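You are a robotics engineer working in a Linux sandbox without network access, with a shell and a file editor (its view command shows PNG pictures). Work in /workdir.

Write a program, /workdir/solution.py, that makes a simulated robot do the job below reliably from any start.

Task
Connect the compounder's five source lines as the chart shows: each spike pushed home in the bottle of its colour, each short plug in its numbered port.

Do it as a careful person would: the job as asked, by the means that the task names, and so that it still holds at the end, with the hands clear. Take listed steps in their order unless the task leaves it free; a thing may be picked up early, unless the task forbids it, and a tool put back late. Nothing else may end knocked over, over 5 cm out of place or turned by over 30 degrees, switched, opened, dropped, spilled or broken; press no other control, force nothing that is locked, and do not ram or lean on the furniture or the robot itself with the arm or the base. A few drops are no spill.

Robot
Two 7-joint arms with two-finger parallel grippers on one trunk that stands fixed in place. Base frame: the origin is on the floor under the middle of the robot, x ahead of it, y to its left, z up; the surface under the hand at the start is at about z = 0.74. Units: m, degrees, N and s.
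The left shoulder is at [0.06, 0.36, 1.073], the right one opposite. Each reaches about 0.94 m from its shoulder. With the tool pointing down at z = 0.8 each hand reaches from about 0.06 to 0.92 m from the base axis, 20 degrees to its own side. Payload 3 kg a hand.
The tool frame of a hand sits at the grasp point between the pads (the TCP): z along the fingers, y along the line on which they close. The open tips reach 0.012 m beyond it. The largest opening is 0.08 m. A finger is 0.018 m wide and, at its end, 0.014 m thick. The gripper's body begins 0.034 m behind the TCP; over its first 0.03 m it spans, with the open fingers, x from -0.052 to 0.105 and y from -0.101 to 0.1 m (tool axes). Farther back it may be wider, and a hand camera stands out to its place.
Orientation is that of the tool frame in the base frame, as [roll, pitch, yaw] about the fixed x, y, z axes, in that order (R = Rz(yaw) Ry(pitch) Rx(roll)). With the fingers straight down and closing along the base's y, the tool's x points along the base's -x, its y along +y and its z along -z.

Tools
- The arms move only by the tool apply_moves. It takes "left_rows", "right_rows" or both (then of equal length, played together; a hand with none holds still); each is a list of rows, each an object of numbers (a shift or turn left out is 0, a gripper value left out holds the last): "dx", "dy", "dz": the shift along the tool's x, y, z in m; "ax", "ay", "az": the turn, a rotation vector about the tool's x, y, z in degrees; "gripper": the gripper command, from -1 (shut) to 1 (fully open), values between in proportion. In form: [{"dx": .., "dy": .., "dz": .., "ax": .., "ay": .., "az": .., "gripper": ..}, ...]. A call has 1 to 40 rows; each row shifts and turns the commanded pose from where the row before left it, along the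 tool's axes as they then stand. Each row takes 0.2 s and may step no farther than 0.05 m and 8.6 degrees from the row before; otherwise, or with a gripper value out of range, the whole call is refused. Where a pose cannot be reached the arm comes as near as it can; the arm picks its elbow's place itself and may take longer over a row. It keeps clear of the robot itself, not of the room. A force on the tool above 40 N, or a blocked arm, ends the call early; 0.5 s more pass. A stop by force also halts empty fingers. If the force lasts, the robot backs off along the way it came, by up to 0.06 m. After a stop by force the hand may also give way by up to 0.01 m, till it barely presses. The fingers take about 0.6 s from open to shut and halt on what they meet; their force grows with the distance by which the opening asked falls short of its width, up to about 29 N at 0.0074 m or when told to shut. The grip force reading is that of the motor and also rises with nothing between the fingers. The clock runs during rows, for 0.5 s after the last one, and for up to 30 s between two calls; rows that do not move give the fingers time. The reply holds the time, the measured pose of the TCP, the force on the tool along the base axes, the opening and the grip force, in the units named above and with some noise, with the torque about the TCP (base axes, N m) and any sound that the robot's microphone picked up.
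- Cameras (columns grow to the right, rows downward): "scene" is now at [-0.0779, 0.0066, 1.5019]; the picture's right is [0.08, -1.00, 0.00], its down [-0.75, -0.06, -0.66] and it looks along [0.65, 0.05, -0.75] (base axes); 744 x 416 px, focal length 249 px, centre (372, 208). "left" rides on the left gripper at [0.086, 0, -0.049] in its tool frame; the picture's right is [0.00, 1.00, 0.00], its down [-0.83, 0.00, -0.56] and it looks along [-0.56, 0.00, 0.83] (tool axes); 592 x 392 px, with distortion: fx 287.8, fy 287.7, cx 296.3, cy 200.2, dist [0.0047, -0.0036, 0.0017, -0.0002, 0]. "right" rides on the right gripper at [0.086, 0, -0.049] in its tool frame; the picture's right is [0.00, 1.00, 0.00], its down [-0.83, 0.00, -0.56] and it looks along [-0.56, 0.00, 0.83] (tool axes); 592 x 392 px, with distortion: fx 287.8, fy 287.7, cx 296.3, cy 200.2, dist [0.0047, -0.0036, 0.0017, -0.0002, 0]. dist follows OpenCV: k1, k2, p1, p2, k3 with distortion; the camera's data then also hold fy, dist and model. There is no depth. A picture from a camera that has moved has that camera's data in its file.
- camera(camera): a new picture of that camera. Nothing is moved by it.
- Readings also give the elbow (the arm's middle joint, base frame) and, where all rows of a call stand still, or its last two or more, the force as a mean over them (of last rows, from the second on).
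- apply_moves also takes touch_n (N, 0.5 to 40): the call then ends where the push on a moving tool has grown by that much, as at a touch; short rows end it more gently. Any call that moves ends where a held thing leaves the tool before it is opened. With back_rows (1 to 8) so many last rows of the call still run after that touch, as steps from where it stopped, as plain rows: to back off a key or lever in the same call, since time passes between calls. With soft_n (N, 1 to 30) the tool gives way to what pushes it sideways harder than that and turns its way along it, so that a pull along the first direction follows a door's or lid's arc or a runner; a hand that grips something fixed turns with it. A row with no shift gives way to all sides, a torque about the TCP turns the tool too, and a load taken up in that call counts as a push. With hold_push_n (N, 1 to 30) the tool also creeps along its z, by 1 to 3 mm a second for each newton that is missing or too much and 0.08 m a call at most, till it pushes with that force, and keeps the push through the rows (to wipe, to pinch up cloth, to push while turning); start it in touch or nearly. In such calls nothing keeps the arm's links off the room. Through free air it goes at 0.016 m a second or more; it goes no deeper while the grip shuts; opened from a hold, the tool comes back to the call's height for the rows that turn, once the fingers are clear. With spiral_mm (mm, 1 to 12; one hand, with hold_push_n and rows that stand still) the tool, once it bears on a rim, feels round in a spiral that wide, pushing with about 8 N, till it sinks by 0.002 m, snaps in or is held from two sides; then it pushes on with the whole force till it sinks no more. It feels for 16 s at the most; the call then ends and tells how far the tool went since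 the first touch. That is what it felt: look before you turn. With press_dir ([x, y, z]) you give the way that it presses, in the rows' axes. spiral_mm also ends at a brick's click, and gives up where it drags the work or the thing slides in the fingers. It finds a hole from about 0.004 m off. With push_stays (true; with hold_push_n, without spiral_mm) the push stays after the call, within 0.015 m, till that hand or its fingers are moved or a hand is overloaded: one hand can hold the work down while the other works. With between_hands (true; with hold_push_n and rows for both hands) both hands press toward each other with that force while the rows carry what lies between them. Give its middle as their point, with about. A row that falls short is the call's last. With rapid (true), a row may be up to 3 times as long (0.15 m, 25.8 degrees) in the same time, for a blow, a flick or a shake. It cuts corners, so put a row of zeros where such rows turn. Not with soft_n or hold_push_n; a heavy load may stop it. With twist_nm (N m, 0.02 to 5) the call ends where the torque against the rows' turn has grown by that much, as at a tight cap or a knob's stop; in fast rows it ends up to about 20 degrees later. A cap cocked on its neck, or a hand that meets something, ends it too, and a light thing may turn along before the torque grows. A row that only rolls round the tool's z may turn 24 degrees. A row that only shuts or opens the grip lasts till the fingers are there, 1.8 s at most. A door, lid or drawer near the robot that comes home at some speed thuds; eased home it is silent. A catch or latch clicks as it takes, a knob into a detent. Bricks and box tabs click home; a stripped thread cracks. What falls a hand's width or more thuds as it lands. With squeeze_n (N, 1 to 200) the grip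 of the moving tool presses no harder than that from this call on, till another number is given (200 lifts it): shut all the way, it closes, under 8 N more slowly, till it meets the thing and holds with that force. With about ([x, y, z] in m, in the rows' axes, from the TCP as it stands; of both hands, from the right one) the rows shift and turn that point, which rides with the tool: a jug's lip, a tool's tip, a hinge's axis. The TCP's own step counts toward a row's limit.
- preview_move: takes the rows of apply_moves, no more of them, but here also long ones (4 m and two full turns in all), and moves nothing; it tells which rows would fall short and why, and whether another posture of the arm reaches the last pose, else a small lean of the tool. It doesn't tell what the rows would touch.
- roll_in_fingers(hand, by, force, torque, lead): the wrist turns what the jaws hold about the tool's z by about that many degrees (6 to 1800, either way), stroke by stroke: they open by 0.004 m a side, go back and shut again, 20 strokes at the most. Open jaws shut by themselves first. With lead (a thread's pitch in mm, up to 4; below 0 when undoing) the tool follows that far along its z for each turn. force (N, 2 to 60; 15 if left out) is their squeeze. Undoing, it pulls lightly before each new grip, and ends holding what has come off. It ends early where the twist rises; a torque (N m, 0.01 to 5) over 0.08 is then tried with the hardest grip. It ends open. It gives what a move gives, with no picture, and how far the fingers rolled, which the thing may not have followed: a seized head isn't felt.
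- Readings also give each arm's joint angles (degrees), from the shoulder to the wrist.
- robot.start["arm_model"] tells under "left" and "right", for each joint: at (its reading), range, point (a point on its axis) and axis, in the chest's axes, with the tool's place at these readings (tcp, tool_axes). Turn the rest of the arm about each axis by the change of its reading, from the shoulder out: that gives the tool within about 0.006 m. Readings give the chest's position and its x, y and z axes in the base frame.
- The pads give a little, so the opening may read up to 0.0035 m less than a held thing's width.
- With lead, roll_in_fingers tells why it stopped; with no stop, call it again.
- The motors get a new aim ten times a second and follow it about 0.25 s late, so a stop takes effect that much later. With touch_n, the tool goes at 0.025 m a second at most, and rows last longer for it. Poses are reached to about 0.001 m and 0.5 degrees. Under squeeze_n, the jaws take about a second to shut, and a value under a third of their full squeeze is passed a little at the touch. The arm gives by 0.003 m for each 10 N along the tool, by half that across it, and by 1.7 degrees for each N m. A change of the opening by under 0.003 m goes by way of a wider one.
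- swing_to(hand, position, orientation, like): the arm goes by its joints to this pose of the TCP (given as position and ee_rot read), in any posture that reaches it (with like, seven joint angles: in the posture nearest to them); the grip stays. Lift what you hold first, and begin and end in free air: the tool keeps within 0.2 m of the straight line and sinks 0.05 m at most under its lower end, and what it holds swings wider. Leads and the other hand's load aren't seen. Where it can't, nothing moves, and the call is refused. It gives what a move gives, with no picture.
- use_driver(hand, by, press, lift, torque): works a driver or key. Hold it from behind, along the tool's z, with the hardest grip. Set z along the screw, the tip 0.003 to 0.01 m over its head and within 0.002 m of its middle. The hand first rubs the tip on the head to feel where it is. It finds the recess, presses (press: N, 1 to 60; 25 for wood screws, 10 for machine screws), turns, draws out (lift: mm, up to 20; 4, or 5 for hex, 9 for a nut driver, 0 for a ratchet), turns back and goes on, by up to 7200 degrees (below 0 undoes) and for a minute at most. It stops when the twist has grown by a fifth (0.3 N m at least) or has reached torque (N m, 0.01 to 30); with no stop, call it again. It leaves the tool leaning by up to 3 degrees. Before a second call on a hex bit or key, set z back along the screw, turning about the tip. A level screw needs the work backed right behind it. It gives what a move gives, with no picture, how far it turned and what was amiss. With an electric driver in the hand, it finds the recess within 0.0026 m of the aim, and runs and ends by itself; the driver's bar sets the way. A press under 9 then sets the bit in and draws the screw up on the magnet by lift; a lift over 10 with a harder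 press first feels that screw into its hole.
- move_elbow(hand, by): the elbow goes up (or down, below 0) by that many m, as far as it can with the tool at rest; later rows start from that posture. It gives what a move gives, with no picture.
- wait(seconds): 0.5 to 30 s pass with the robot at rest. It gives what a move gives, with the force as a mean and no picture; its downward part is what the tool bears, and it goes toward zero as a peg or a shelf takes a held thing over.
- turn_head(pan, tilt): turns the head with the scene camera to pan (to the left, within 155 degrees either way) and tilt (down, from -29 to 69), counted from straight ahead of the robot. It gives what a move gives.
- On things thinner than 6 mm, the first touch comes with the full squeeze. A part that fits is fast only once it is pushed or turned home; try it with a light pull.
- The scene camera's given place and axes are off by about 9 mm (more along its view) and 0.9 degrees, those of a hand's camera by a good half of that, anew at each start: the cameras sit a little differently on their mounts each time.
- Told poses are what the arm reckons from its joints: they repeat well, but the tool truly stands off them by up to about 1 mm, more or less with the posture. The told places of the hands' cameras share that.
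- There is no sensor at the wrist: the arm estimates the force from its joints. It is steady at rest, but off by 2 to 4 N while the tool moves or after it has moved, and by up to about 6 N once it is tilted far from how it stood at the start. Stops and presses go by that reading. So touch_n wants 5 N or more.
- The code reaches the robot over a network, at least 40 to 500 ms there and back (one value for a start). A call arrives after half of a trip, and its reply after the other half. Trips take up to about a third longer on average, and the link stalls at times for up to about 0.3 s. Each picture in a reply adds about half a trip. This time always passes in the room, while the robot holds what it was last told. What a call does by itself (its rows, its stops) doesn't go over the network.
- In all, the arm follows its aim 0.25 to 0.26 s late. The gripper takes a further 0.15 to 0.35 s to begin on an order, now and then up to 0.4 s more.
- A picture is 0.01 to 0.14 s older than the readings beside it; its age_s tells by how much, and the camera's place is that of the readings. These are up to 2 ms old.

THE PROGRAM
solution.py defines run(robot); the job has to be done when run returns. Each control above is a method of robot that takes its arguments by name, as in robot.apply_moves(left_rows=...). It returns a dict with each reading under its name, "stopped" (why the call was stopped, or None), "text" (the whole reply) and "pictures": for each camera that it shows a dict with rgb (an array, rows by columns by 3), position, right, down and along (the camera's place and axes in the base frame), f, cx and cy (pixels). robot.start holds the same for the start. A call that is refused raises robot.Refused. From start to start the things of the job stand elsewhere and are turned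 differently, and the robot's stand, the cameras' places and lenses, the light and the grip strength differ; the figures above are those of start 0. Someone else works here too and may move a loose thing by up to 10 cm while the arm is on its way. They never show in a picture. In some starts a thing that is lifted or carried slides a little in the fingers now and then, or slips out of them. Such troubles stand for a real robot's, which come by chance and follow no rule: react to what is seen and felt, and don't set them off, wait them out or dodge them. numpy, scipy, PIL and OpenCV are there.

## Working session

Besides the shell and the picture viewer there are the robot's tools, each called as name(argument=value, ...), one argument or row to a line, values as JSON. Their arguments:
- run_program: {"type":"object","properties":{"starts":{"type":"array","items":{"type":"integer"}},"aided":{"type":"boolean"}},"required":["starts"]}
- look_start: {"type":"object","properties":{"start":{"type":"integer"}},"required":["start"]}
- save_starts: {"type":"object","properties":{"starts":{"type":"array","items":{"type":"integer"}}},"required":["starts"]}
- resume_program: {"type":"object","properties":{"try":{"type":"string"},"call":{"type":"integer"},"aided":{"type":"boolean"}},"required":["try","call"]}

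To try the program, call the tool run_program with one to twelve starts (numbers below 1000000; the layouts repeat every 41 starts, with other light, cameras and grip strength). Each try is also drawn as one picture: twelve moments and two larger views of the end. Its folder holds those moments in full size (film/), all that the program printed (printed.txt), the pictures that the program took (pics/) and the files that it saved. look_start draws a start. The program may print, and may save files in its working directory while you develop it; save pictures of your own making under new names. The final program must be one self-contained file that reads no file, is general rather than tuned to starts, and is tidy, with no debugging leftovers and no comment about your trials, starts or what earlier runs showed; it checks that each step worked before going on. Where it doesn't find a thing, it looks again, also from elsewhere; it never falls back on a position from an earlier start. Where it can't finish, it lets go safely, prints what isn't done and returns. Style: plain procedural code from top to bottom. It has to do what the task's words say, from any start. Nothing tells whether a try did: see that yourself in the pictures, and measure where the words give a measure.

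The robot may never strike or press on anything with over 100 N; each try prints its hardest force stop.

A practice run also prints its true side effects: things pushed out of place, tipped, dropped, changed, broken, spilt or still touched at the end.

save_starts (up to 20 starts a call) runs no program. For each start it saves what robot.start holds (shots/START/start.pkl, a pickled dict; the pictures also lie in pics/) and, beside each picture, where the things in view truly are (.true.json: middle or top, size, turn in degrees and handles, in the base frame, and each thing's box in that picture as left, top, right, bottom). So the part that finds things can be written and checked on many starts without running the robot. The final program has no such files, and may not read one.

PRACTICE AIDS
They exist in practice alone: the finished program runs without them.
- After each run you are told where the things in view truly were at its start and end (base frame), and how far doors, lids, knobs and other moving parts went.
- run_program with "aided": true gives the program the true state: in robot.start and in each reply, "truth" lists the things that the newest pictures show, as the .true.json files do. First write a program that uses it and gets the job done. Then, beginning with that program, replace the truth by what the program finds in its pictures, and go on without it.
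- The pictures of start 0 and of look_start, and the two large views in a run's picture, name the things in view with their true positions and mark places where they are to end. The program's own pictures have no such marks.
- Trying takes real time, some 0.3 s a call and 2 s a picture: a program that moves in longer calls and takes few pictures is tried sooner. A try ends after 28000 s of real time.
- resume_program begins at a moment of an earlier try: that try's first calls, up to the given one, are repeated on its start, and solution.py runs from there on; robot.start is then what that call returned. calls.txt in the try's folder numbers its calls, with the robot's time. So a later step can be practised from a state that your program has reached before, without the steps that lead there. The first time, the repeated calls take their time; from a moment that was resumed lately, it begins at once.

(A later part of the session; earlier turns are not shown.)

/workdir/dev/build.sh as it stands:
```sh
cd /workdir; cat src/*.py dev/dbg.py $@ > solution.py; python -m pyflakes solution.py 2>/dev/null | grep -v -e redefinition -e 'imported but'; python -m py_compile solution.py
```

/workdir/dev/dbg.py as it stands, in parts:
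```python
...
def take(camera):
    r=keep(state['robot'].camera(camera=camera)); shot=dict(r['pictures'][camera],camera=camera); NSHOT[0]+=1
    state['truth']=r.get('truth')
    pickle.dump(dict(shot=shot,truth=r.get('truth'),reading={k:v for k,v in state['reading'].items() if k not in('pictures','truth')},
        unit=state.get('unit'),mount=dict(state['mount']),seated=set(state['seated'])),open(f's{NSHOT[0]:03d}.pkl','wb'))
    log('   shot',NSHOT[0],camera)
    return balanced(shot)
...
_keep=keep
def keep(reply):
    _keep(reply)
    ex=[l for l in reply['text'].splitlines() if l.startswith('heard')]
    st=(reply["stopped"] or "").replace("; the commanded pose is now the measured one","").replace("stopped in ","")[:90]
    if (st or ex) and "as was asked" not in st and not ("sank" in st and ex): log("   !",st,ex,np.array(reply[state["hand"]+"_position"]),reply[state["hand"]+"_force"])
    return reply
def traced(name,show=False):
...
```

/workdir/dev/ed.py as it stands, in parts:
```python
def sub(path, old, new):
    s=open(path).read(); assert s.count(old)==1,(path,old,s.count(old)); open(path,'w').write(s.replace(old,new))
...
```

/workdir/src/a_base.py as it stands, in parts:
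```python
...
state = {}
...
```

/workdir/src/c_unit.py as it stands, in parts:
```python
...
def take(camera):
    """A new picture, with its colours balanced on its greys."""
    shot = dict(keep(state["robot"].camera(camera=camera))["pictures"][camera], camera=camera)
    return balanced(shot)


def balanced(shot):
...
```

```bash
cd /workdir && cat src/d_map.py src/e_plan.py
```

```text
# ---------------------------------------------------------------- map of the table

def new_map():
    x, y = np.meshgrid(np.arange(MAP_SHAPE[0]), np.arange(MAP_SHAPE[1]), indexing="ij")
    state.update(
        cells=np.stack([MAP_ORIGIN[0] + x * CELL, MAP_ORIGIN[1] + y * CELL, np.full(MAP_SHAPE, TABLE + 0.003)], -1),
        coloured={colour: np.zeros(MAP_SHAPE, bool) for colour in HUES},
        marked=np.ones(MAP_SHAPE, bool),        # anything but bare table, and all that has not been seen
        on_table=np.ones(MAP_SHAPE, bool), shots=[], lines={})


def on_map(layer, points):
    """Values of a map layer at points; the map's border stands for all beyond it."""
    cells = np.clip(np.rint((points[..., :2] - MAP_ORIGIN) / CELL).astype(int), 0, np.subtract(MAP_SHAPE, 1))
    return layer[cells[..., 0], cells[..., 1]]


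def distance_to(mask):
    return cv2.distanceTransform((~mask).astype(np.uint8), cv2.DIST_L2, cv2.DIST_MASK_5) * CELL


def table_in_view(hand, shot):
    """1 for the pixels that may show the table, 0 for those of the fingers and the compounder."""
    free = np.zeros(shot["image"].shape[:2], np.float32)
    free[3:-3, 3:-3] = 1.0
    position, orientation = pose(hand)
    gap = opening(hand) / 2 - 0.004
    tips = np.array([[0.011, side, FINGERTIP + 0.002] for side in (-gap, gap)])
    (first, row), (last, _) = project(shot, position + tips @ orientation.T).astype(int)
    free[row:, :first] = free[row:, last:] = 0.0
    for depths, half_width, top in (((-0.001, HOUSING_DEPTH), UNIT_HALF_WIDTH, HOUSING_Z),
                                    ((HOUSING_DEPTH, UNIT_DEPTH - 0.01), UNIT_HALF_WIDTH - 0.01, CAP_Z + 0.003)):
        corners = on_unit(*np.meshgrid(depths, [-half_width, half_width], [TABLE, top])).reshape(-1, 3)
        cv2.fillConvexPoly(free, cv2.convexHull(np.rint(project(shot, corners)).astype(np.int32)), 0.0)
    return free


def absorb(hand, shot):
    """Enter what the picture that a hand has just taken shows of the table into the map."""
    pixels = project(shot, state["cells"])
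    offsets = state["cells"] - camera_pose(shot)[0]
    seen = ((sample(table_in_view(hand, shot), pixels) > 0.99)
            & (np.hypot(offsets[..., 0], offsets[..., 1]) < -1.4 * offsets[..., 2]))
    smooth = cv2.GaussianBlur(shot["image"], (0, 0), 0.7)
    for colour, strength in colour_maps(sample(smooth, pixels), narrower_than=15).items():
        coloured = strength > np.maximum(0.12, 0.45 * cv2.dilate(strength, np.ones((5, 5), np.uint8)))
        state["coloured"][colour][seen] = coloured[seen]
    light = np.log(cv2.GaussianBlur(shot["image"].mean(2), (0, 0), 1.4) + 0.05)
    marked = (np.hypot(*np.gradient(light)) > 0.04) | (chroma(cv2.blur(smooth, (3, 3)))[0] > 0.09)
    state["marked"][seen] = (sample(marked.astype(np.float32), pixels) > 0.5)[seen]
    state["shots"] = [dict(shot, margin=distance_to(~seen))] + state["shots"][:11]


def find_table_edge():
    """Fit the table's near edge to the first marks on the way from the free table to the robot."""
    x, y = state["cells"][..., 0], state["cells"][..., 1]
    columns = np.abs(y[0]) < 0.4
    edge = np.where(state["marked"] & (x < 0.36), x, 0.0).max(0)[columns]
    fit = least_squares(lambda line: line[0] + line[1] * y[0, columns] - edge, [np.median(edge), 0.0],
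                        loss="cauchy", f_scale=0.004)
    state["on_table"] = x > fit.x[0] + fit.x[1] * y + 0.012


def follow_cable(points):
    """Distance along a cable for each of its points, and the middles of the gaps in it."""
    distances = cdist(points, points)
    links = minimum_spanning_tree(distances).toarray()
    graph = np.where(distances < 0.0065, distances, links)
    end = dijkstra(graph, directed=False, indices=0).argmax()
    first, second = np.nonzero(links > 0.003)
    return dijkstra(graph, directed=False, indices=end), (points[first] + points[second]) / 2


def fit_connector(shot, colour, near):
    """Kind, place and heading of a connector that lies near a point of a picture, or None."""
    cell, half = 0.0005, 0.05
    steps = np.arange(-half, half, cell)
    dx, dy = np.meshgrid(steps, steps)
    origin = at_height(near, AXIS_Z["spike"])
    patch = sample(shot["image"], project(shot, origin + np.stack([dx, dy, 0.0 * dx], -1)))
    strength = cv2.GaussianBlur(colour_maps(patch)[colour], (0, 0), 1.2)
    strength = np.minimum(strength, 0.8 * np.percentile(strength[80:120, 80:120], 75))

    def values(image, poses, ahead, left):
        points = in_base(frames(poses, poses[:, 2]), ahead.ravel(), left.ravel(), 0.0)
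        return sample(image, (points[..., :2] + half) / cell)
    ahead, left = np.meshgrid(np.arange(-0.028, 0.021, 0.001), np.arange(-0.012, 0.0121, 0.001))
    half_width = np.select([ahead > BODY / 2, ahead > -BODY / 2, ahead > -BODY / 2 - 0.008], [-1.0, 0.008, 0.0035], 0.002)
    template = cv2.GaussianBlur(np.clip((half_width - np.abs(left)) / 0.001 + 0.5, 0.0, 1.0), (0, 0), 0.8).ravel()
    template = (template - template.mean()) / np.linalg.norm(template - template.mean())
    best = np.zeros(3)
    for shift, turn, turns in ((0.005, 172.5, 24), (0.002, 9.0, 7), (0.0007, 3.0, 7)):
        shifts = np.linspace(-shift, shift, 5)
        poses = best + np.stack(np.meshgrid(shifts, shifts, np.linspace(-turn, turn, turns)), -1).reshape(-1, 3)
        found = values(strength, poses, ahead, left)
        found -= found.mean(1, keepdims=True)
        scores = found @ template / (np.linalg.norm(found, axis=1) + 1e-6)
        best = poses[scores.argmax()]
    if scores.max() < 0.85:
        return None

    def brightness(aheads, lefts):
        return values(patch.min(2), best[None], *np.meshgrid(aheads, lefts)).reshape(len(lefts), -1)
    flange = np.median(brightness([0.0165, 0.018, 0.0195], np.linspace(-0.007, 0.007, 29)), 0)
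    pin = brightness(np.linspace(0.026, 0.034, 5), np.linspace(-0.004, 0.004, 17)).max(0)
    table = brightness([0.02, 0.025, 0.03, 0.035], [-0.013, 0.013])
    white = (np.median(flange) + np.median(pin)) / 2 / np.median(table)
    return "spike" if white > 1.11 else "plug", origin + [best[0], best[1], 0.0], best[2]


def trace(colour):
    """The longest thin thing of a colour on the map, with the connectors that can be made out; or None."""
    mask = state["coloured"][colour] & state["on_table"]
    bridged = distance_to(mask) < np.where(state["marked"], 0.022, 0.008)
    groups = cv2.connectedComponents(bridged.astype(np.uint8))[1]
    line = None
    for group, size in enumerate(np.bincount(groups[mask])):
        if 120 < size < 2200:
            cells = mask & (groups == group)
            along, gaps = follow_cable(state["cells"][cells])
            if along.max() > max(0.12, size * CELL ** 2 / 0.025, line["along"].max() if line else 0.0):
                line = dict(mask=cells, points=state["cells"][cells], along=along, gaps=gaps, thick=[], ends={})
    if line is None:
        return None
    bulk = cv2.GaussianBlur(line["mask"].astype(np.float32), (0, 0), 2.7)[line["mask"]]
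    while bulk.max() > 0.62 and len(line["thick"]) < 4:
        near = line["points"][bulk.argmax()]
        bulk[level_distance(line["points"], near) < 0.019] = 0.0
        line["thick"].append(near)
        shot = next((shot for shot in state["shots"] if on_map(shot["margin"], near) > 0.03), None)
        connector = shot and fit_connector(shot, colour, near)
        if connector:
            line["ends"].setdefault(connector[0], connector[1:])
    return line


def reach_of(line):
    """The cells in which a line, its shadow or the white part of its spike may leave marks."""
    cells = distance_to(line["mask"]) < 0.015
    for near in line["thick"]:
        cells |= level_distance(state["cells"], near) < 0.05
    return cells


def read_map():
    """Trace the lines on the map; all other marks are obstacles."""
    state["lines"] = {colour: line for colour in HUES if (line := trace(colour))}
    obstacles = state["marked"] & state["on_table"]
    for line in state["lines"].values():
        obstacles &= ~reach_of(line)
    obstacles = cv2.morphologyEx(obstacles.astype(np.uint8), cv2.MORPH_OPEN, np.ones((2, 2), np.uint8)) > 0
    depth, side = in_frame(state["unit"], state["cells"])
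    for margin, solid in ((0.016, False), (0.0, True)):     # the compounder's own outline is known better
        half_width = np.where(solid & (depth > HOUSING_DEPTH), UNIT_HALF_WIDTH - 0.012, UNIT_HALF_WIDTH + margin)
        obstacles[(depth > -margin) & (depth < UNIT_DEPTH + margin) & (np.abs(side) < half_width)] = solid
    state["room"] = distance_to(obstacles)
    state["edge_room"] = distance_to(~state["on_table"])


def forget(colour):
    """Take a line off the map, as it is about to move."""
    line = state["lines"].pop(colour, None)
    if line:
        state["marked"] &= ~reach_of(line)
        state["coloured"][colour] &= ~reach_of(line)


def survey(hand, target):
    """Look down on a part of the table and bring the map up to date."""
    offset, along = state["lens"][hand]
    tilts = np.arange(-30.0, 16.0, 5.0)
    places = target - tool(0.0, tilts) @ (0.4 * along + offset)
    if level_distance(target, shoulder(hand)) > 0.72:
        hand = "left" if target[1] > 0.0 else "right"
    usable = downward_posture(hand, places, 0.0, tilts)[1] > 10.0
    use(hand)
    rise(hand, HOVER_Z)
    absorb(hand, look_at(hand, target, 0.4, 0.0, tilts[usable.argmax()], width=0.08))
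    read_map()


def survey_side(hand):
    """Look at the table beside the compounder and in front of it, on a hand's own side."""
    middle = state["unit"][1]
    survey(hand, np.array([0.68, middle + 0.31 * SIDE[hand], TABLE]))
    survey(hand, np.array([0.38, middle + 0.22 * SIDE[hand], TABLE]))


def survey_table():
    for hand in sorted(HANDS, key=lambda hand: hand != state["hand"]):
        survey_side(hand)


# ---------------------------------------------------------------- planning

def anchor_of(colour):
    """Where a line's cable leaves its seated end, or None if it is loose."""
    if (colour, "plug") in state["seated"]:
        return port_of(colour, 0.04)
    if (colour, "spike") in state["seated"]:
        return cap_of(colour) + 0.05 * UP
    return None


def turning_point(colour):
    """The place in front of the compounder where a hand turns level for this line's spike, and back."""
    return at_height((port_of(colour) + cap_of(colour)) / 2 - 0.18 * toward(state["unit"][2]), HOVER_Z)


def level_posture(hand, colour):
    """Best heading and joint angles for a level hand at a bottle, with their worth; None if there are none."""
    turns = np.repeat([-12.0, -6.0, 0.0, 6.0, 12.0], 24)
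    yaws = state["unit"][2] + turns
    angles = LEVEL_POSTURE + np.random.default_rng(0).normal(0.0, 20.0, (len(turns), 7))
    margins = []
    for place in (cap_of(colour) + 0.06 * UP, cap_of(colour) + 0.02 * UP, turning_point(colour)):
        angles, margin = inverse(hand, place, level_tool(yaws), angles)
        margins.append(margin)
    margin = np.min(margins[1:], 0)
    worth = np.minimum(margin, 30.0) - 0.05 * np.abs(angles - LEVEL_POSTURE).max(1) - 0.5 * np.abs(turns)
    best = np.where(margin > 8.0, worth, -np.inf).argmax()
    return (yaws[best], angles[best], worth[best]) if margin[best] > 8.0 else None


def plan_seating():
    """Note for each connector which hands can seat it, the better one first."""
    state["level"] = {(hand, colour): level_posture(hand, colour) for hand in HANDS for colour in HUES}
    state["able"] = {}
    for colour in HUES:
        state["able"][colour, "plug"] = [hand for hand in HANDS
                                         if within_reach(hand, port_of(colour, 0.01), state["unit"][2])]
        state["able"][colour, "spike"] = sorted((hand for hand in HANDS if state["level"][hand, colour]),
                                                key=lambda hand: -state["level"][hand, colour][2])


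def hand_room(points, yaws):
    """How far the body and camera of a hand that is down on the table stay from all obstacles."""
    body = np.meshgrid(np.linspace(-0.03, 0.03, 4), np.linspace(-0.101, 0.101, 11))
    camera = np.meshgrid(np.linspace(-0.105, 0.052, 9), np.linspace(-0.05, 0.05, 6))
    ahead, left = (np.r_[a.ravel(), b.ravel()] for a, b in zip(body, camera))
    return on_map(state["room"], in_base(frames(points, yaws), ahead, left, 0.0)).min(1)


def can_grasp(hand, points, yaws, *spare):
    return np.all([within_reach(hand, at_height(points, z), yaws, *spare) for z in (GRASP_Z, LOOK_Z, HOVER_Z)], 0)


def untried(points, yaws):
    """Whether grasps differ from all those that have failed."""
    fresh = np.ones(np.shape(yaws), bool)
    for point, yaw in state["failed"]:
        fresh &= (level_distance(points, point) > 0.01) | (np.abs(angle_between(yaws, yaw) - 90.0) < 70.0)
    return fresh


def white_parts(line):
    """Points on the flange and pin of a line's spike."""
    if "spike" not in line["ends"]:
        return np.zeros((0, 3))
    place, yaw = line["ends"]["spike"]
    return in_base((*place[:2], yaw), np.array([0.022, 0.022, 0.022, 0.028, 0.034, 0.039]),
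                   np.array([-0.008, 0.0, 0.008, 0.0, 0.0, 0.0]), TABLE)


def points_of(colours):
    """Points on these lines, and one far away so that there is always a nearest."""
    lines = [line for colour, line in state["lines"].items() if colour in colours]
    return np.vstack([[[-1.0, 0.0, TABLE]]] + [line["points"] for line in lines] + [white_parts(line) for line in lines])


def other_lines(colour):
    return points_of(set(HUES) - {colour})


def gap_to(points, places):
    return cKDTree(points[:, :2]).query(places[..., :2])[0]


def lies_under(colour, other):
    """Whether another line crosses over this one: it was laid later, or it makes a gap in this one."""
    line, later = state["lines"][colour], state["laid"][other] - state["laid"][colour]
    spots = line["points"] if later > 0 else line["gaps"] if later == 0 else []
    return other != colour and len(spots) > 0 and cdist(spots, state["lines"][other]["points"]).min() < 0.004


def connector_grasp(colour, kind):
    """Hand, point, heading and opening for a connector that can be picked up and seated; else None."""
    line = state["lines"].get(colour)
    if not line or kind not in line["ends"]:
        return None
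    place, yaw = line["ends"][kind]
    point, width = place - GRIP_BACK[kind] * toward(yaw), WIDTH[kind] + 0.008
    own = np.vstack([line["points"], white_parts(line)])
    for points, half_width in ((own, 0.014), (other_lines(colour), 0.0)):
        ahead, left = np.abs(in_frame((*point[:2], yaw), points))
        if np.any((ahead < 0.012) & (left >= half_width) & (left < width / 2 + 0.0155)):
            return None
    ahead, left = in_frame((*place[:2], yaw), other_lines(colour))
    if np.any((ahead > -0.025) & (ahead < TIP[kind] + 0.002) & (np.abs(left) < 0.008)):
        return None
    if hand_room(point[None], np.array([yaw]))[0] < 0.012 or not untried(point, yaw):
        return None
    hands = [hand for hand in state["able"][colour, kind] if can_grasp(hand, point, yaw)]
    if kind == "plug":
        hands.sort(key=lambda hand: -SIDE[hand] * point[1])
    hands.sort(key=lambda hand: level_distance(pose(hand)[0], point) > 0.03)
    return (hands[0], point, yaw, width) if hands else None


def free_lengths(colour):
    """For each point of a line, how far it is along the cable from the end that hangs lowest from a pinch there."""
    line, anchor = state["lines"][colour], anchor_of(colour)
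    sides = np.array([line["along"], line["along"].max() - line["along"]])
    if anchor is None:
        return LINE - sides.min(0)
    ends = line["points"][sides.argmin(1)]
    if "spike" in line["ends"]:
        return sides[level_distance(ends, line["ends"]["spike"][0]).argmin()] + 0.025
    gaps = level_distance(ends, anchor)
    return np.maximum(LINE - 0.04 - gaps.min() - sides[gaps.argmin()], 0.05)


def cable_grasp(colour):
    """Hand, point, heading and opening to pinch a line's cable; None if there is no room anywhere."""
    line = state["lines"].get(colour)
    if not line:
        return None
    own, foreign = line["points"], other_lines(colour)
    picks = np.argsort(line["along"])[::10]
    near = cdist(own[picks], own) < 0.007
    spots = near @ own / near.sum(1, keepdims=True)
    ends = np.array(line["thick"] + [own[line["along"].argmin()], own[line["along"].argmax()]])
    usable = (cdist(spots, ends).min(1) > 0.03) & (gap_to(foreign, spots) > 0.012)
    if anchor_of(colour) is not None:
        usable &= level_distance(spots, anchor_of(colour)) > 0.06
    if not usable.any():
        return None
    turns = np.arange(0.0, 360.0, 15.0)
    spots, picks = np.repeat(spots[usable], len(turns), 0), np.repeat(picks[usable], len(turns))
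    yaws = np.tile(turns, usable.sum())
    foreign = np.vstack([white_parts(line), foreign])
    ahead, left = np.abs(in_frame(frames(spots, yaws), np.vstack([own, foreign[gap_to(own, foreign) < 0.05]])))
    left[ahead > 0.012] = 1.0
    outside = left[:, len(own):].min(1, initial=1.0)
    left = left[:, :len(own)]
    widths = np.full(len(spots), 0.022)
    for _ in range(4):      # open wider till no finger comes down on the line itself
        beside = np.where(left < widths[:, None] / 2 + 0.016, left, 0.0).max(1)
        widths = np.maximum(widths, 2.0 * beside + 0.01)
    inside = left < widths[:, None] / 2
    doubled = np.any(inside & (np.abs(line["along"] - line["along"][picks, None]) > 0.045), 1) | (inside.sum(1) > 75)
    spare = np.minimum(np.where(inside, 1.0, left).min(1), outside) - widths / 2 - 0.014
    room = hand_room(spots, yaws)
    wanted = LINE / 2 if anchor_of(colour) is None else 0.1
    worth = (6.0 * np.minimum(spare, 0.008) + 3.0 * np.minimum(room, 0.035) - 3.0 * widths - 0.15 * doubled
             - 0.5 * np.abs(free_lengths(colour)[picks] - wanted))
    worth[(widths > 0.056) | (spare < 0.002) | (room < 0.007) | ~untried(spots, yaws)] = -np.inf
    worths = []
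    for hand in HANDS:
        stays = (level_distance(spots, pose(hand)[0]) < 0.012) & (angle_between(yaws, heading(hand)) < 16.0)
        worths.append(np.where(can_grasp(hand, spots, yaws), worth + 0.05 * (stays + SIDE[hand] * spots[:, 1]), -np.inf))
    which, i = np.unravel_index(np.argmax(worths), (2, len(spots)))
    return (HANDS[which], spots[i], yaws[i], widths[i]) if np.isfinite(worths[which][i]) else None


def table_spots():
    """Spots on the free table that have room for a hand."""
    spots = state["cells"][::10, ::10].reshape(-1, 3)
    return spots[(on_map(state["room"], spots) > 0.08) & (on_map(state["edge_room"], spots) > 0.04)
                 & (spots[:, 0] < 0.72)]


def lane_worth(colour, kind, places, yaws, lanes, spread=0.0):
    """How good it is to lay a line along lanes, so that an end comes to lie at places with these headings.

    A doubled line lies by spread to either side of its lane.
    """
    others = other_lines(colour)
    loose = points_of([other for other in HUES if other != colour and anchor_of(other) is None])
    end = in_base(frames(places, yaws), np.array([-0.04, 0.0, 0.04]), 0.0, TABLE)
    worth = (1.5 * np.minimum(gap_to(others, end).min(1) - spread, 0.07)
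             + 0.5 * np.minimum(gap_to(others, lanes) - spread, 0.04).mean(1)
             + 3.0 * np.minimum(gap_to(loose, lanes).min(1) - spread, 0.035)
             + 2.0 * np.minimum(hand_room(places, yaws) - spread, 0.05)
             + 3.0 * np.minimum(on_map(state["edge_room"], np.hstack([end, lanes])).min(1) - spread, 0.055)
             + 3.0 * np.minimum(on_map(state["room"], lanes).min(1) - spread, 0.03))
    for gain, spare, spare_turn in ((0.1, 0.0, 0.0), (0.05, 0.015, 10.0), (0.03, 0.03, 20.0)):
        worth += gain * np.any([can_grasp(hand, places, yaws, spare + spread / 2, spare_turn)
                                for hand in state["able"][colour, kind]], 0)
    return worth


def passable(hand, points, yaws):
    """Whether a hand reaches all of each row of poses without having to unwind its wrist."""
    return within_reach(hand, points, yaws).all(1) & (np.abs(np.diff(wrist_turn(hand, points, yaws))) < 120.0).all(1)


def plug_route(hand, colour):
    """Poses from overhead down to a port, along which a hand that holds the plug lays the line out.

    The route is as long as the line, so that no slack is left to go astray.
    """
    lead, first, pause, second = (grid.reshape(-1, 1) for grid in np.meshgrid(
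        np.arange(0.0, 0.21, 0.025), np.arange(-150.0, 151.0, 15.0), [0.0, 0.06], [-90.0, -45.0, 0.0, 45.0, 90.0]))
    stride, bend = 0.02, np.radians(0.06)       # bend: the cable that a degree of turn takes up
    along = np.arange(0.0, LINE - 0.08, stride)
    again = lead + bend * np.abs(first) + pause
    yaws = state["unit"][2] + 180.0 + sum(np.sign(turn) * np.clip((along - start) / bend, 0.0, np.abs(turn))
                                          for start, turn in ((lead, first), (again, second)))
    lanes = port_of(colour, 0.05) + stride * (np.cumsum(toward(yaws), 1) - toward(yaws))
    route = at_height(lanes, np.interp((along / along[-2]) ** 0.85, [0.0, 1.0], [PORT_Z + PORT_VIEW, CARRY_Z]))[:, :-1]
    depth, side = in_frame(state["unit"], lanes)
    open_slots = [slot for slot, other in zip(SLOTS, state["chart"]) if other != colour and anchor_of(other) is None]
    before_port = np.any([np.abs(side - slot) < 0.02 for slot in open_slots + [np.inf]], 0)
    worth = (lane_worth(colour, "spike", lanes[:, -1], yaws[:, -1], lanes)
             - 0.4 * np.where(before_port, np.maximum(depth + 0.17, 0.0), 0.0).max(1)
             - 0.0002 * (np.abs(first) + 1.5 * np.abs(second))[:, 0] - 0.05 * lanes[:, -1, 0])
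    usable = passable(hand, route, yaws[:, :-1] + 180.0) & ((again + bend * np.abs(second))[:, 0] < along[-1] - 0.1)
    if not usable.any():
        raise Setback(f"there is no lane for the {colour} line")
    i = np.where(usable, worth, -np.inf).argmax()
    return route[i, ::-1], yaws[i, -2::-1] + 180.0


def cable_route(hand, colour, kind):
    """Point overhead, last point and heading for a hand that pinches a cable, to lay it out so that an end lies well."""
    line, anchor, position = state["lines"][colour], anchor_of(colour), pose(hand)[0]
    lengths, distances = free_lengths(colour), level_distance(line["points"], position)
    hang = lengths[distances.argmin()]
    if anchor is None:
        spread, twists = 0.04, [90.0, -90.0]
    else:
        freer = line["points"][np.where(distances < 0.02, lengths, np.inf).argmin()] - position
        spread, twists = 0.0, [0.0 if freer @ toward(heading(hand)) > 0.0 else 180.0]
    spots = table_spots()
    spot, outward, twist = (grid.ravel() for grid in np.meshgrid(range(len(spots)), np.arange(0.0, 360.0, 20.0), twists))
    places, yaws = spots[spot], outward + twist
    lanes = places[:, None] - np.linspace(0.0, hang - 0.05, 8)[:, None] * toward(outward)[:, None]
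    route = np.stack([at_height(places + 0.01 * toward(outward), TABLE + hang + 0.06),
                      at_height(lanes[:, -1], GRASP_Z + 0.016)], 1)
    usable = (passable(hand, route, yaws[:, None]) & (hand_room(route[:, 1], yaws) > 0.025)
              & (on_map(state["edge_room"], route[:, 1]) > 0.04))
    if anchor is not None:
        usable &= ((np.linalg.norm(route - anchor, axis=2).max(1) < LINE - 0.07 - hang)
                   & (angle_between(outward, bearing(places - anchor)) < 80.0))
    if not usable.any():
        raise Setback(f"there is no free place for the {colour} line")
    places, outward, lanes, route, yaws = (values[usable] for values in (places, outward, lanes, route, yaws))
    worth = (lane_worth(colour, kind, places, outward, lanes, spread) - 0.03 * level_distance(places, position)
             - 0.00004 * angle_between(yaws, heading(hand)))
    return *route[worth.argmax()], yaws[worth.argmax()]


def gap_to_unit(points):
    depth, side = in_frame(state["unit"], points)
    return np.hypot(np.maximum(np.abs(depth - UNIT_DEPTH / 2) - UNIT_DEPTH / 2, 0.0),
                    np.maximum(np.abs(side) - UNIT_HALF_WIDTH, 0.0))


def is_caught(colour):
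    """Whether a loose line may run under the compounder, and drawing it away has not been tried too often."""
    return (colour in state["lines"] and anchor_of(colour) is None and state["freed"].count(colour) < 3
            and gap_to_unit(state["lines"][colour]["points"]).min() < 0.008)


def freeing_goal(hand, colour):
    """Where a hand that pinches a caught line goes, to draw it sideways out from under the compounder."""
    line, position = state["lines"][colour], pose(hand)[0]
    gaps = gap_to_unit(line["points"])
    lengths = np.abs(line["along"] - line["along"][level_distance(line["points"], position).argmin()])
    i = np.where(gaps < gaps.min() + 0.004, lengths, np.inf).argmin()
    turns = np.arange(75.0, 161.0, 5.0)
    outward = state["unit"][2] + np.sign(in_frame(state["unit"], line["points"][i])[1]) * turns
    goals = at_height(line["points"][i] + (lengths[i] + 0.07) * toward(outward), GRASP_Z + 0.03)
    yaws = np.full(len(turns), heading(hand))
    room = np.min([hand_room(points, yaws) for points in np.linspace(position, goals, 6)[1:]], 0)
    usable = can_grasp(hand, goals, yaws) & (room > 0.004) & (on_map(state["edge_room"], goals) > 0.05)
    if not usable.any():
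        raise Setback(f"there is no room to draw the {colour} line away from the compounder")
    return goals[np.where(usable, np.minimum(room, 0.02) - 0.0003 * np.abs(turns - 90.0), -np.inf).argmax()]


def resting_place(hand, colour):
    """A free spot near a hand where it can put down what it holds of a line."""
    position = pose(hand)[0]
    spots = table_spots()
    yaws = np.full(len(spots), heading(hand))
    usable = can_grasp(hand, spots, yaws) & (hand_room(spots, yaws) > 0.02)
    if anchor_of(colour) is not None:
        usable &= level_distance(spots, anchor_of(colour)) < 0.28
    worth = (np.minimum(gap_to(other_lines(colour), spots), 0.06) + np.minimum(on_map(state["edge_room"], spots), 0.12)
             - 0.2 * level_distance(spots, position))
    return spots[np.where(usable, worth, -np.inf).argmax()] if usable.any() else position
```

```bash
cd /workdir && cat src/f_work.py src/z_main.py
```

```text
# ---------------------------------------------------------------- picking up and putting down

def pick_up(colour, part, plan):
    """Close a hand on a connector or the cable. Gives the hand, or None if a close look shows no way to."""
    grasp = plan()
    for _ in range(4):
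        if grasp is None:
            return None
        hand, point, yaw, width = grasp
        use(hand)
        if level_distance(pose(hand)[0], point) > 0.03 or angle_between(heading(hand), yaw) > 20.0:
            rise(hand, HOVER_Z)
            fly(hand, at_height(point, HOVER_Z), yaw, width=width)
            lift_elbow(hand)
        move(hand, at_height(point, LOOK_Z), tool(yaw), step=0.03)
        absorb(hand, take(hand))
        read_map()
        grasp = plan()
        if grasp and grasp[0] == hand and level_distance(grasp[1], point) < 0.015 and angle_between(grasp[2], yaw) < 20.0:
            state["failed"].append(grasp[1:3])
            close_on(colour, part, *grasp)
            state["failed"].pop()
            return hand
    return None


def close_on(colour, part, hand, point, yaw, width):
    """Go down to the table with the fingers round a part and close them."""
    move(hand, at_height(point, GRASP_Z + 0.05), tool(yaw), step=0.03, width=width)
    move(hand, at_height(point, GRASP_Z + 0.022), tool(yaw), step=0.015)
    touched = not slide(hand, at_height(point, GRASP_Z), tool(yaw), step=0.004, touch_n=8.0)
    if part == "cable" and not touched:
        touched = not slide(hand, at_height(point, GRASP_Z - 0.005), step=0.001, touch_n=6.0)
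    if pose(hand)[0][2] > GRASP_Z + 0.0012:
        raise Setback(f"a finger came down on something beside the {colour} {part}")
    for _ in range(3):
        if touched:
            slide(hand, pose(hand)[0] + 0.001 * UP)     # pads that touch the table stick on it
        touched = not grip(hand, 0.0)
        if not touched:
            break
    low, high = (0.001, 0.009) if part == "cable" else (WIDTH[part] - 0.0055, WIDTH[part] + 0.0015)
    if not low < opening(hand) < high:
        raise Setback(f"the fingers did not close on the {colour} {part}")
    state["held"] = part
    state["laid"][colour] = max(state["laid"].values()) + 1


def holding(hand):
    return state["held"] is not None and opening(hand) > (0.0008 if state["held"] == "cable" else 0.009)


def check_hold(hand, colour):
    if not holding(hand):
        raise Setback(f"the {colour} {state['held']} slipped out of the fingers")


def let_go(hand, width=0.03):
    grip(hand, width)
    state["held"] = None


def hoist(hand, overhead, yaw):
    """Lift a line till it hangs free, and take it round the compounder's front to a point overhead."""
    position, yaw_now = pose(hand)[0], heading(hand)
    inward = toward(shoulder_bearing(hand, position) + 180.0)
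    tops = at_height(position + np.arange(0.0, 0.4, 0.02)[:, None] * inward, overhead[2])
    top = tops[within_reach(hand, tops, yaw_now).argmax()]
    travel(hand, np.array([position + 0.08 * UP, top]), np.full(2, yaw_now), step=0.03, ramp=3)
    front = on_unit(-0.12, np.array([-1.0, 1.0]) * UNIT_HALF_WIDTH, 0.0)[:, 0].min()
    if top[0] > front and on_map(state["room"], np.linspace(top, overhead, 20)).min() < 0.1:
        fly(hand, np.array([front, top[1], top[2]]), yaw_now, step=0.03, ramp=6)
    fly(hand, overhead, yaw, step=0.03, ramp=6)


def pinch(colour):
    """Close a hand on a line's cable. Gives the hand."""
    hand = pick_up(colour, "cable", lambda: cable_grasp(colour))
    if hand is None:
        raise Setback(f"the {colour} line cannot be taken where it lies")
    return hand


def free_line(colour):
    """Draw a line gently away from the compounder; lifting one that runs under it would drag that along."""
    hand = pinch(colour)
    source, goal = pose(hand)[0], freeing_goal(hand, colour)
    state["freed"].append(colour)
    forget(colour)
    move(hand, source + 0.015 * UP, step=0.01)
    slide(hand, goal, step=0.005, touch_n=15.0)
    let_go(hand)
    look_back(hand, (source + goal) / 2, source)
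    check_seats()


def shift_line(colour, kind):
    """Pinch a line's cable and lay it out afresh, so that this end can be picked up."""
    hand = pinch(colour)
    source = pose(hand)[0]
    overhead, finish, yaw = cable_route(hand, colour, kind)
    forget(colour)
    if anchor_of(colour) is None:
        hoist(hand, overhead, yaw)
    else:
        lifted = source + 0.08 * UP + 0.03 * toward(bearing(anchor_of(colour) - source))
        travel(hand, np.array([lifted, overhead]), np.array([heading(hand), yaw]), step=0.02, ramp=4)
    check_hold(hand, colour)
    route = np.array([overhead - 0.075 * UP, finish + 0.024 * UP, finish])
    travel(hand, route, np.full(3, yaw), step=0.02, ramp=3)
    let_go(hand)
    look_back(hand, (overhead + finish) / 2, source)


def look_back(hand, place, source):
    """Look at where a line has been laid, and at where it came from."""
    survey(hand, at_height(place, TABLE))
    if level_distance(place, source) > 0.12:
        survey(hand, at_height(source, TABLE))


# ---------------------------------------------------------------- seating

def track_unit(hand, shot):
    """Find the compounder in a picture, or else in further ones, and follow it if it has been moved."""
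    unit = find_housing(shot)
    for distance in (0.33, 0.42):
        if unit is None:
            shot = front_view(hand, distance)
            unit = find_housing(shot)
    if unit is None:
        raise Setback("the compounder was not found again")
    if level_distance(in_base(unit, 0.0, SLOTS, 0.0), on_unit(0.0, SLOTS, 0.0)).max() > 0.003:
        state["units"] = {other: known + unit - state["unit"] for other, known in state["units"].items()}
        state["unit"] = unit
        plan_seating()
    return shot


def check_seats():
    """Look at the compounder from the front, and take off the list what has come out of it."""
    hand = state["hand"]
    rise(hand, HOVER_Z)
    shot = track_unit(hand, front_view(hand))
    missing = {end for end in state["seated"] if not shows_seated(shot, *end)}
    for turn in (20.0, -20.0):      # a cable may hide a connector from one side
        if missing:
            shot = front_view(hand, turn=turn)
            missing = {end for end in missing if not shows_seated(shot, *end)}
    state["seated"] -= missing


def push_home(hand, colour, kind, home):
    """Feel for the hole with the held connector and push till it snaps."""
    check_hold(hand, colour)
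    since = len(state["sounds"])
    send(hand, [{}] * 3, spiral_mm=4.0, hold_push_n=PUSH[kind], press_dir=[-1.0, 0.0, 0.0])
    position, orientation = pose(hand)
    entered = (position - home) @ orientation[:, 0] < 0.7 * (TIP[kind] - HOME[kind])
    for force in (25.0, 30.0, 30.0):
        if entered and not heard("snap", since):
            send(hand, [{}] * 6, hold_push_n=force, press_dir=[-1.0, 0.0, 0.0])
    if not heard("snap", since):
        if kind == "plug" or not entered:
            raise Setback(f"the {colour} {kind} did not go in")
        press_afresh(hand, home)        # a spike that is half in would lift its bottle if it were drawn back
        if not heard("snap", since):
            state["stuck"].add((colour, kind))
    state["seated"].add((colour, kind))
    let_go(hand)


def press_afresh(hand, home):
    """Take a new hold on a spike that stands in its bottle, and push it on."""
    since = len(state["sounds"])
    for _ in range(3):
        grip(hand, 0.024)
        slide(hand, home + 0.007 * UP, step=0.004)
        grip(hand, 0.0)
        slide(hand, home - 0.012 * UP, step=0.002, touch_n=35.0)
        if heard("snap", since):
            return


def seat_plug(hand, colour):
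    """Lay the line out in front of the compounder, and push the plug that a hand has picked up into its port."""
    source = pose(hand)[0]
    forget(colour)
    if anchor_of(colour) is None:
        route, yaws = plug_route(hand, colour)
        hoist(hand, route[0], yaws[0])
        check_hold(hand, colour)
        travel(hand, route[1:], yaws[1:], step=0.02, ramp=3)
    else:
        route = port_of(colour, 0.1)[None]
        rise(hand, LOOK_Z)
        fly(hand, port_of(colour, 0.05) + PORT_VIEW * UP, state["unit"][2], step=0.025)
    check_hold(hand, colour)
    shot = take(hand)
    depth = max(depth_in_hand(shot, colour, "plug"), source[2] - AXIS_Z["plug"])
    if not shows_face(shot):
        track_unit(hand, front_view(hand))
        fly(hand, port_of(colour, 0.05) + PORT_VIEW * UP, state["unit"][2], step=0.025)
    clear, near, home = port_of(colour, GRIP_BACK["plug"] + np.array([0.042, TIP["plug"] + 0.0045, HOME["plug"]]))
    move(hand, clear + depth * UP, tool(state["unit"][2]))
    slide(hand, near + depth * UP, tool(state["unit"][2]), step=0.004, touch_n=10.0)
    push_home(hand, colour, "plug", home + depth * UP)
    slide(hand, pose(hand)[0] + 0.05 * UP)
    look_back(hand, route[len(route) // 4], source)


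def seat_spike(hand, colour):
    """Turn a hand level, so that the spike it has picked up points down, and push that into its bottle."""
    source = pose(hand)[0]
    forget(colour)
    inward = toward(bearing(turning_point(colour) - source))
    route = np.array([source + 0.04 * UP + 0.01 * inward, source + 0.11 * UP + 0.07 * inward, turning_point(colour)])
    travel(hand, route, np.array([heading(hand), heading(hand), state["unit"][2]]), tilt=10.0, step=0.03, ramp=2)
    check_hold(hand, colour)
    track_unit(hand, take(hand))
    if state["level"][hand, colour] is None:
        raise Setback(f"the {colour} bottle is out of the {hand} hand's reach")
    yaw, angles, _ = state["level"][hand, colour]
    ahead, level = toward(yaw), level_tool(yaw)
    lift_elbow(hand, stages=3)
    change_posture(hand, turning_point(colour), level, angles, stages=3)
    move(hand, cap_of(colour) - 0.12 * ahead + 0.08 * UP, level)
    check_hold(hand, colour)
    cap = cap_of(colour) - max(depth_in_hand(take(hand), colour, "spike"), source[2] - AXIS_Z["spike"]) * ahead
    move(hand, cap + 0.06 * UP, level)
    slide(hand, cap + (TIP["spike"] + 0.003) * UP, level, step=0.004, touch_n=10.0)
    push_home(hand, colour, "spike", cap + HOME["spike"] * UP)
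    leave_bottle(hand, colour)
    if open_ends():
        survey(hand, at_height((source + port_of(colour, 0.2)) / 2, TABLE))


def leave_bottle(hand, colour):
    """Draw a level hand back from the bottles and turn its fingers down again.

    A quarter roll comes first: it lets a cable drop out of the gap under the hand's body.
    """
    position, orientation = pose(hand)
    place, yaw = turning_point(colour), state["unit"][2]
    lift = (0.0 if state["held"] else 0.06) * UP
    if in_frame(state["unit"], position)[0] > 0.0:
        over_housing = place + 0.16 * toward(yaw)
        slide(hand, position - 0.04 * orientation[:, 2], step=0.015)
        slide(hand, over_housing)
        slide(hand, over_housing, orientation @ Rotation.from_euler("z", -90.0 * SIDE[hand], degrees=True).as_matrix())
        slide(hand, over_housing + lift)
    slide(hand, place + lift)
    angles = inverse(hand, place + lift, tool(yaw), DOWN_POSTURE)[0][0]
    change_posture(hand, place + lift, tool(yaw), angles, stages=3 if state["held"] else 1)


def tidy_up(colour):
    """After a setback: bring the working hand back to pointing down, empty and above the table."""
    hand = state["hand"]
    position, orientation = pose(hand)
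    depth, side = in_frame(state["unit"], position)
    if not holding(hand):
        let_go(hand, max(0.022, opening(hand) + 0.008))
    elif depth > -0.05 and abs(side) < UNIT_HALF_WIDTH:
        slide(hand, position + 0.03 * orientation[:, 0], step=0.01)
    if orientation[2, 2] > -0.8:
        leave_bottle(hand, colour)
    if state["held"]:
        rise(hand, GRASP_Z + 0.08)
        spot = resting_place(hand, colour)
        fly(hand, at_height(spot, GRASP_Z + 0.08), heading(hand), step=0.025)
        move(hand, at_height(spot, GRASP_Z + 0.025))
        slide(hand, at_height(spot, GRASP_Z + 0.003), step=0.004, touch_n=8.0)
        let_go(hand)
    rise(hand, HOVER_Z)


# ---------------------------------------------------------------- the job

def begin(robot):
    start = robot.start
    state.update(robot=robot, reading=start, sounds=[], model=start["arm_model"], lens={},
                 chest=np.array(start["chest position"]), chest_axes=np.array(start["chest axes"]).T,
                 mount={camera: np.zeros(6) for camera in ("scene",) + HANDS}, units={}, print={}, hand="left",
                 chart=list(HUES), seated=set(), stuck=set(), held=None, failed=[], freed=[],
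                 laid=dict.fromkeys(HUES, 0), setbacks=dict.fromkeys(HUES, 0))
    for hand in HANDS:
        position, orientation = pose(hand)
        camera = start["pictures"][hand]
        state["lens"][hand] = (orientation.T @ (camera["position"] - position), orientation.T @ camera["along"])
    new_map()


def get_bearings():
    """Read the chart and the bottles, calibrate both hands and map the table."""
    for hand in HANDS:
        park(hand)
    state["chart"] = find_unit_and_chart()
    for hand in HANDS:
        state["bottles"] = read_bottles(calibrate(hand))
        survey_side(hand)
    find_table_edge()
    read_map()
    plan_seating()


def look_for(colour):
    """Look over the table, and then farther out, till a line shows."""
    survey_table()
    places = [(0.42, 0.0), (0.36, 0.5), (0.6, 0.55), (0.8, 0.3), (0.36, -0.5), (0.6, -0.55), (0.8, -0.3)]
    for x, y in places:
        if colour not in state["lines"]:
            survey(HANDS[y < 0.0], np.array([x, y, TABLE]))


def open_ends():
    """The connectors that are not seated yet: plugs before spikes."""
    return [(colour, kind) for kind in ("plug", "spike") for colour in state["chart"]
            if (colour, kind) not in state["seated"]]


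def next_end():
    """The open end to work on: of a line that lies on top, can be picked up as it is, and was laid last."""
    ends = open_ends()

    def cost(end):
        colour, kind = end
        if colour not in state["lines"]:
            return 2.0 + 2.0 * state["setbacks"][colour]
        covered = any(lies_under(colour, other) for other in state["lines"] if (other, kind) in ends)
        awkward = 0.0 if connector_grasp(colour, kind) else 1.0 if cable_grasp(colour) else 5.0
        return (4.0 * is_caught(colour) + 3.0 * covered + awkward + 0.8 * state["setbacks"][colour]
                - 0.01 * state["laid"][colour])
    return min((end for end in ends if end[1] == ends[0][1]), key=cost)


def work_on(colour, kind):
    """Seat a connector if it can be picked up as it lies; else lay its line out afresh."""
    if colour not in state["lines"]:
        look_for(colour)
    if is_caught(colour):
        free_line(colour)
    elif (hand := pick_up(colour, kind, lambda: connector_grasp(colour, kind))) is None:
        shift_line(colour, kind)
    elif kind == "plug":
        seat_plug(hand, colour)
    else:
        seat_spike(hand, colour)


def attempt(step, *arguments):
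    """Carry out a step. False, with the reason printed, if it didn't work."""
    try:
        step(*arguments)
    except (Setback, state["robot"].Refused) as setback:
        print(f"Setback: {setback}.")
        return False
    return True


def connect_lines():
    for _ in range(45):
        if not open_ends() or sum(state["setbacks"].values()) > 12:
            return
        colour, kind = next_end()
        since = len(state["sounds"])
        worked = attempt(work_on, colour, kind)
        if not worked:
            state["setbacks"][colour] += 1
            if not any(attempt(tidy_up, colour) for _ in range(3)):
                return
        if not worked or heard("pop", since) or not open_ends():
            attempt(check_seats)
            if open_ends():
                attempt(survey_table)


def run(robot):
    begin(robot)
    if any(attempt(get_bearings) for _ in range(3)):
        connect_lines()
    if state["held"]:
        let_go(state["hand"])
    for hand in HANDS:
        attempt(park, hand)
    for colour, kind in open_ends() + sorted(state["stuck"]):
        print(f"Not done: the {colour} {kind} is not seated.")
```

```bash
cd /workdir && python - <<'E'
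exec(open('/workdir/dev/ed.py').read())
sub('src/c_unit.py','''    shot = dict(keep(state["robot"].camera(camera=camera))["pictures"][camera], camera=camera)
    return balanced(shot)
''','''    reply = state["robot"].camera(camera=camera)
    listen(reply)
    return balanced(dict(reply["pictures"][camera], camera=camera))
''')
sub('src/b_arm.py','''def keep(reply):
    """Note a reply's readings and sounds."""
    state["reading"] = reply
    state["sounds"] += [line for line in reply["text"].splitlines() if line.startswith("heard")]
    return reply
''','''def listen(reply):
    state["sounds"] += [line for line in reply.get("text", "").splitlines() if line.startswith("heard")]


def keep(reply):
    """Note a reply's readings and sounds."""
    state["reading"] = reply
    listen(reply)
    return reply
''')
sub('dev/dbg.py',"r=keep(state['robot'].camera(camera=camera)); shot","r=state['robot'].camera(camera=camera); listen(r); shot")
E
sh dev/build.sh; ls; ls runs 2>/dev/null | tail -5; cat dev/lg.sh; nproc
```

```text
__pycache__
dev
pics
runs
shots
solution.py
src
start0
v
024_start17
025_start1
025_start16
025_start17
025_start3
# lg.sh run from to
grep -v -e leave_bottle -e 'hoist ->' -e 'close_on ->' -e 'as was asked' -e "sank.*snap" /workdir/runs/$1/log.txt | sed 's/; the commanded pose is now the measured one//; s/np.float64//; s/array//g' | cut -c1-220 | awk -F'[][]' -v a=${2:-0} -v b=${3:-99999} '$2>=a && $2<=b' | awk '/   shot/{printf "(%s) ",$3; next}{print}'
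2
```

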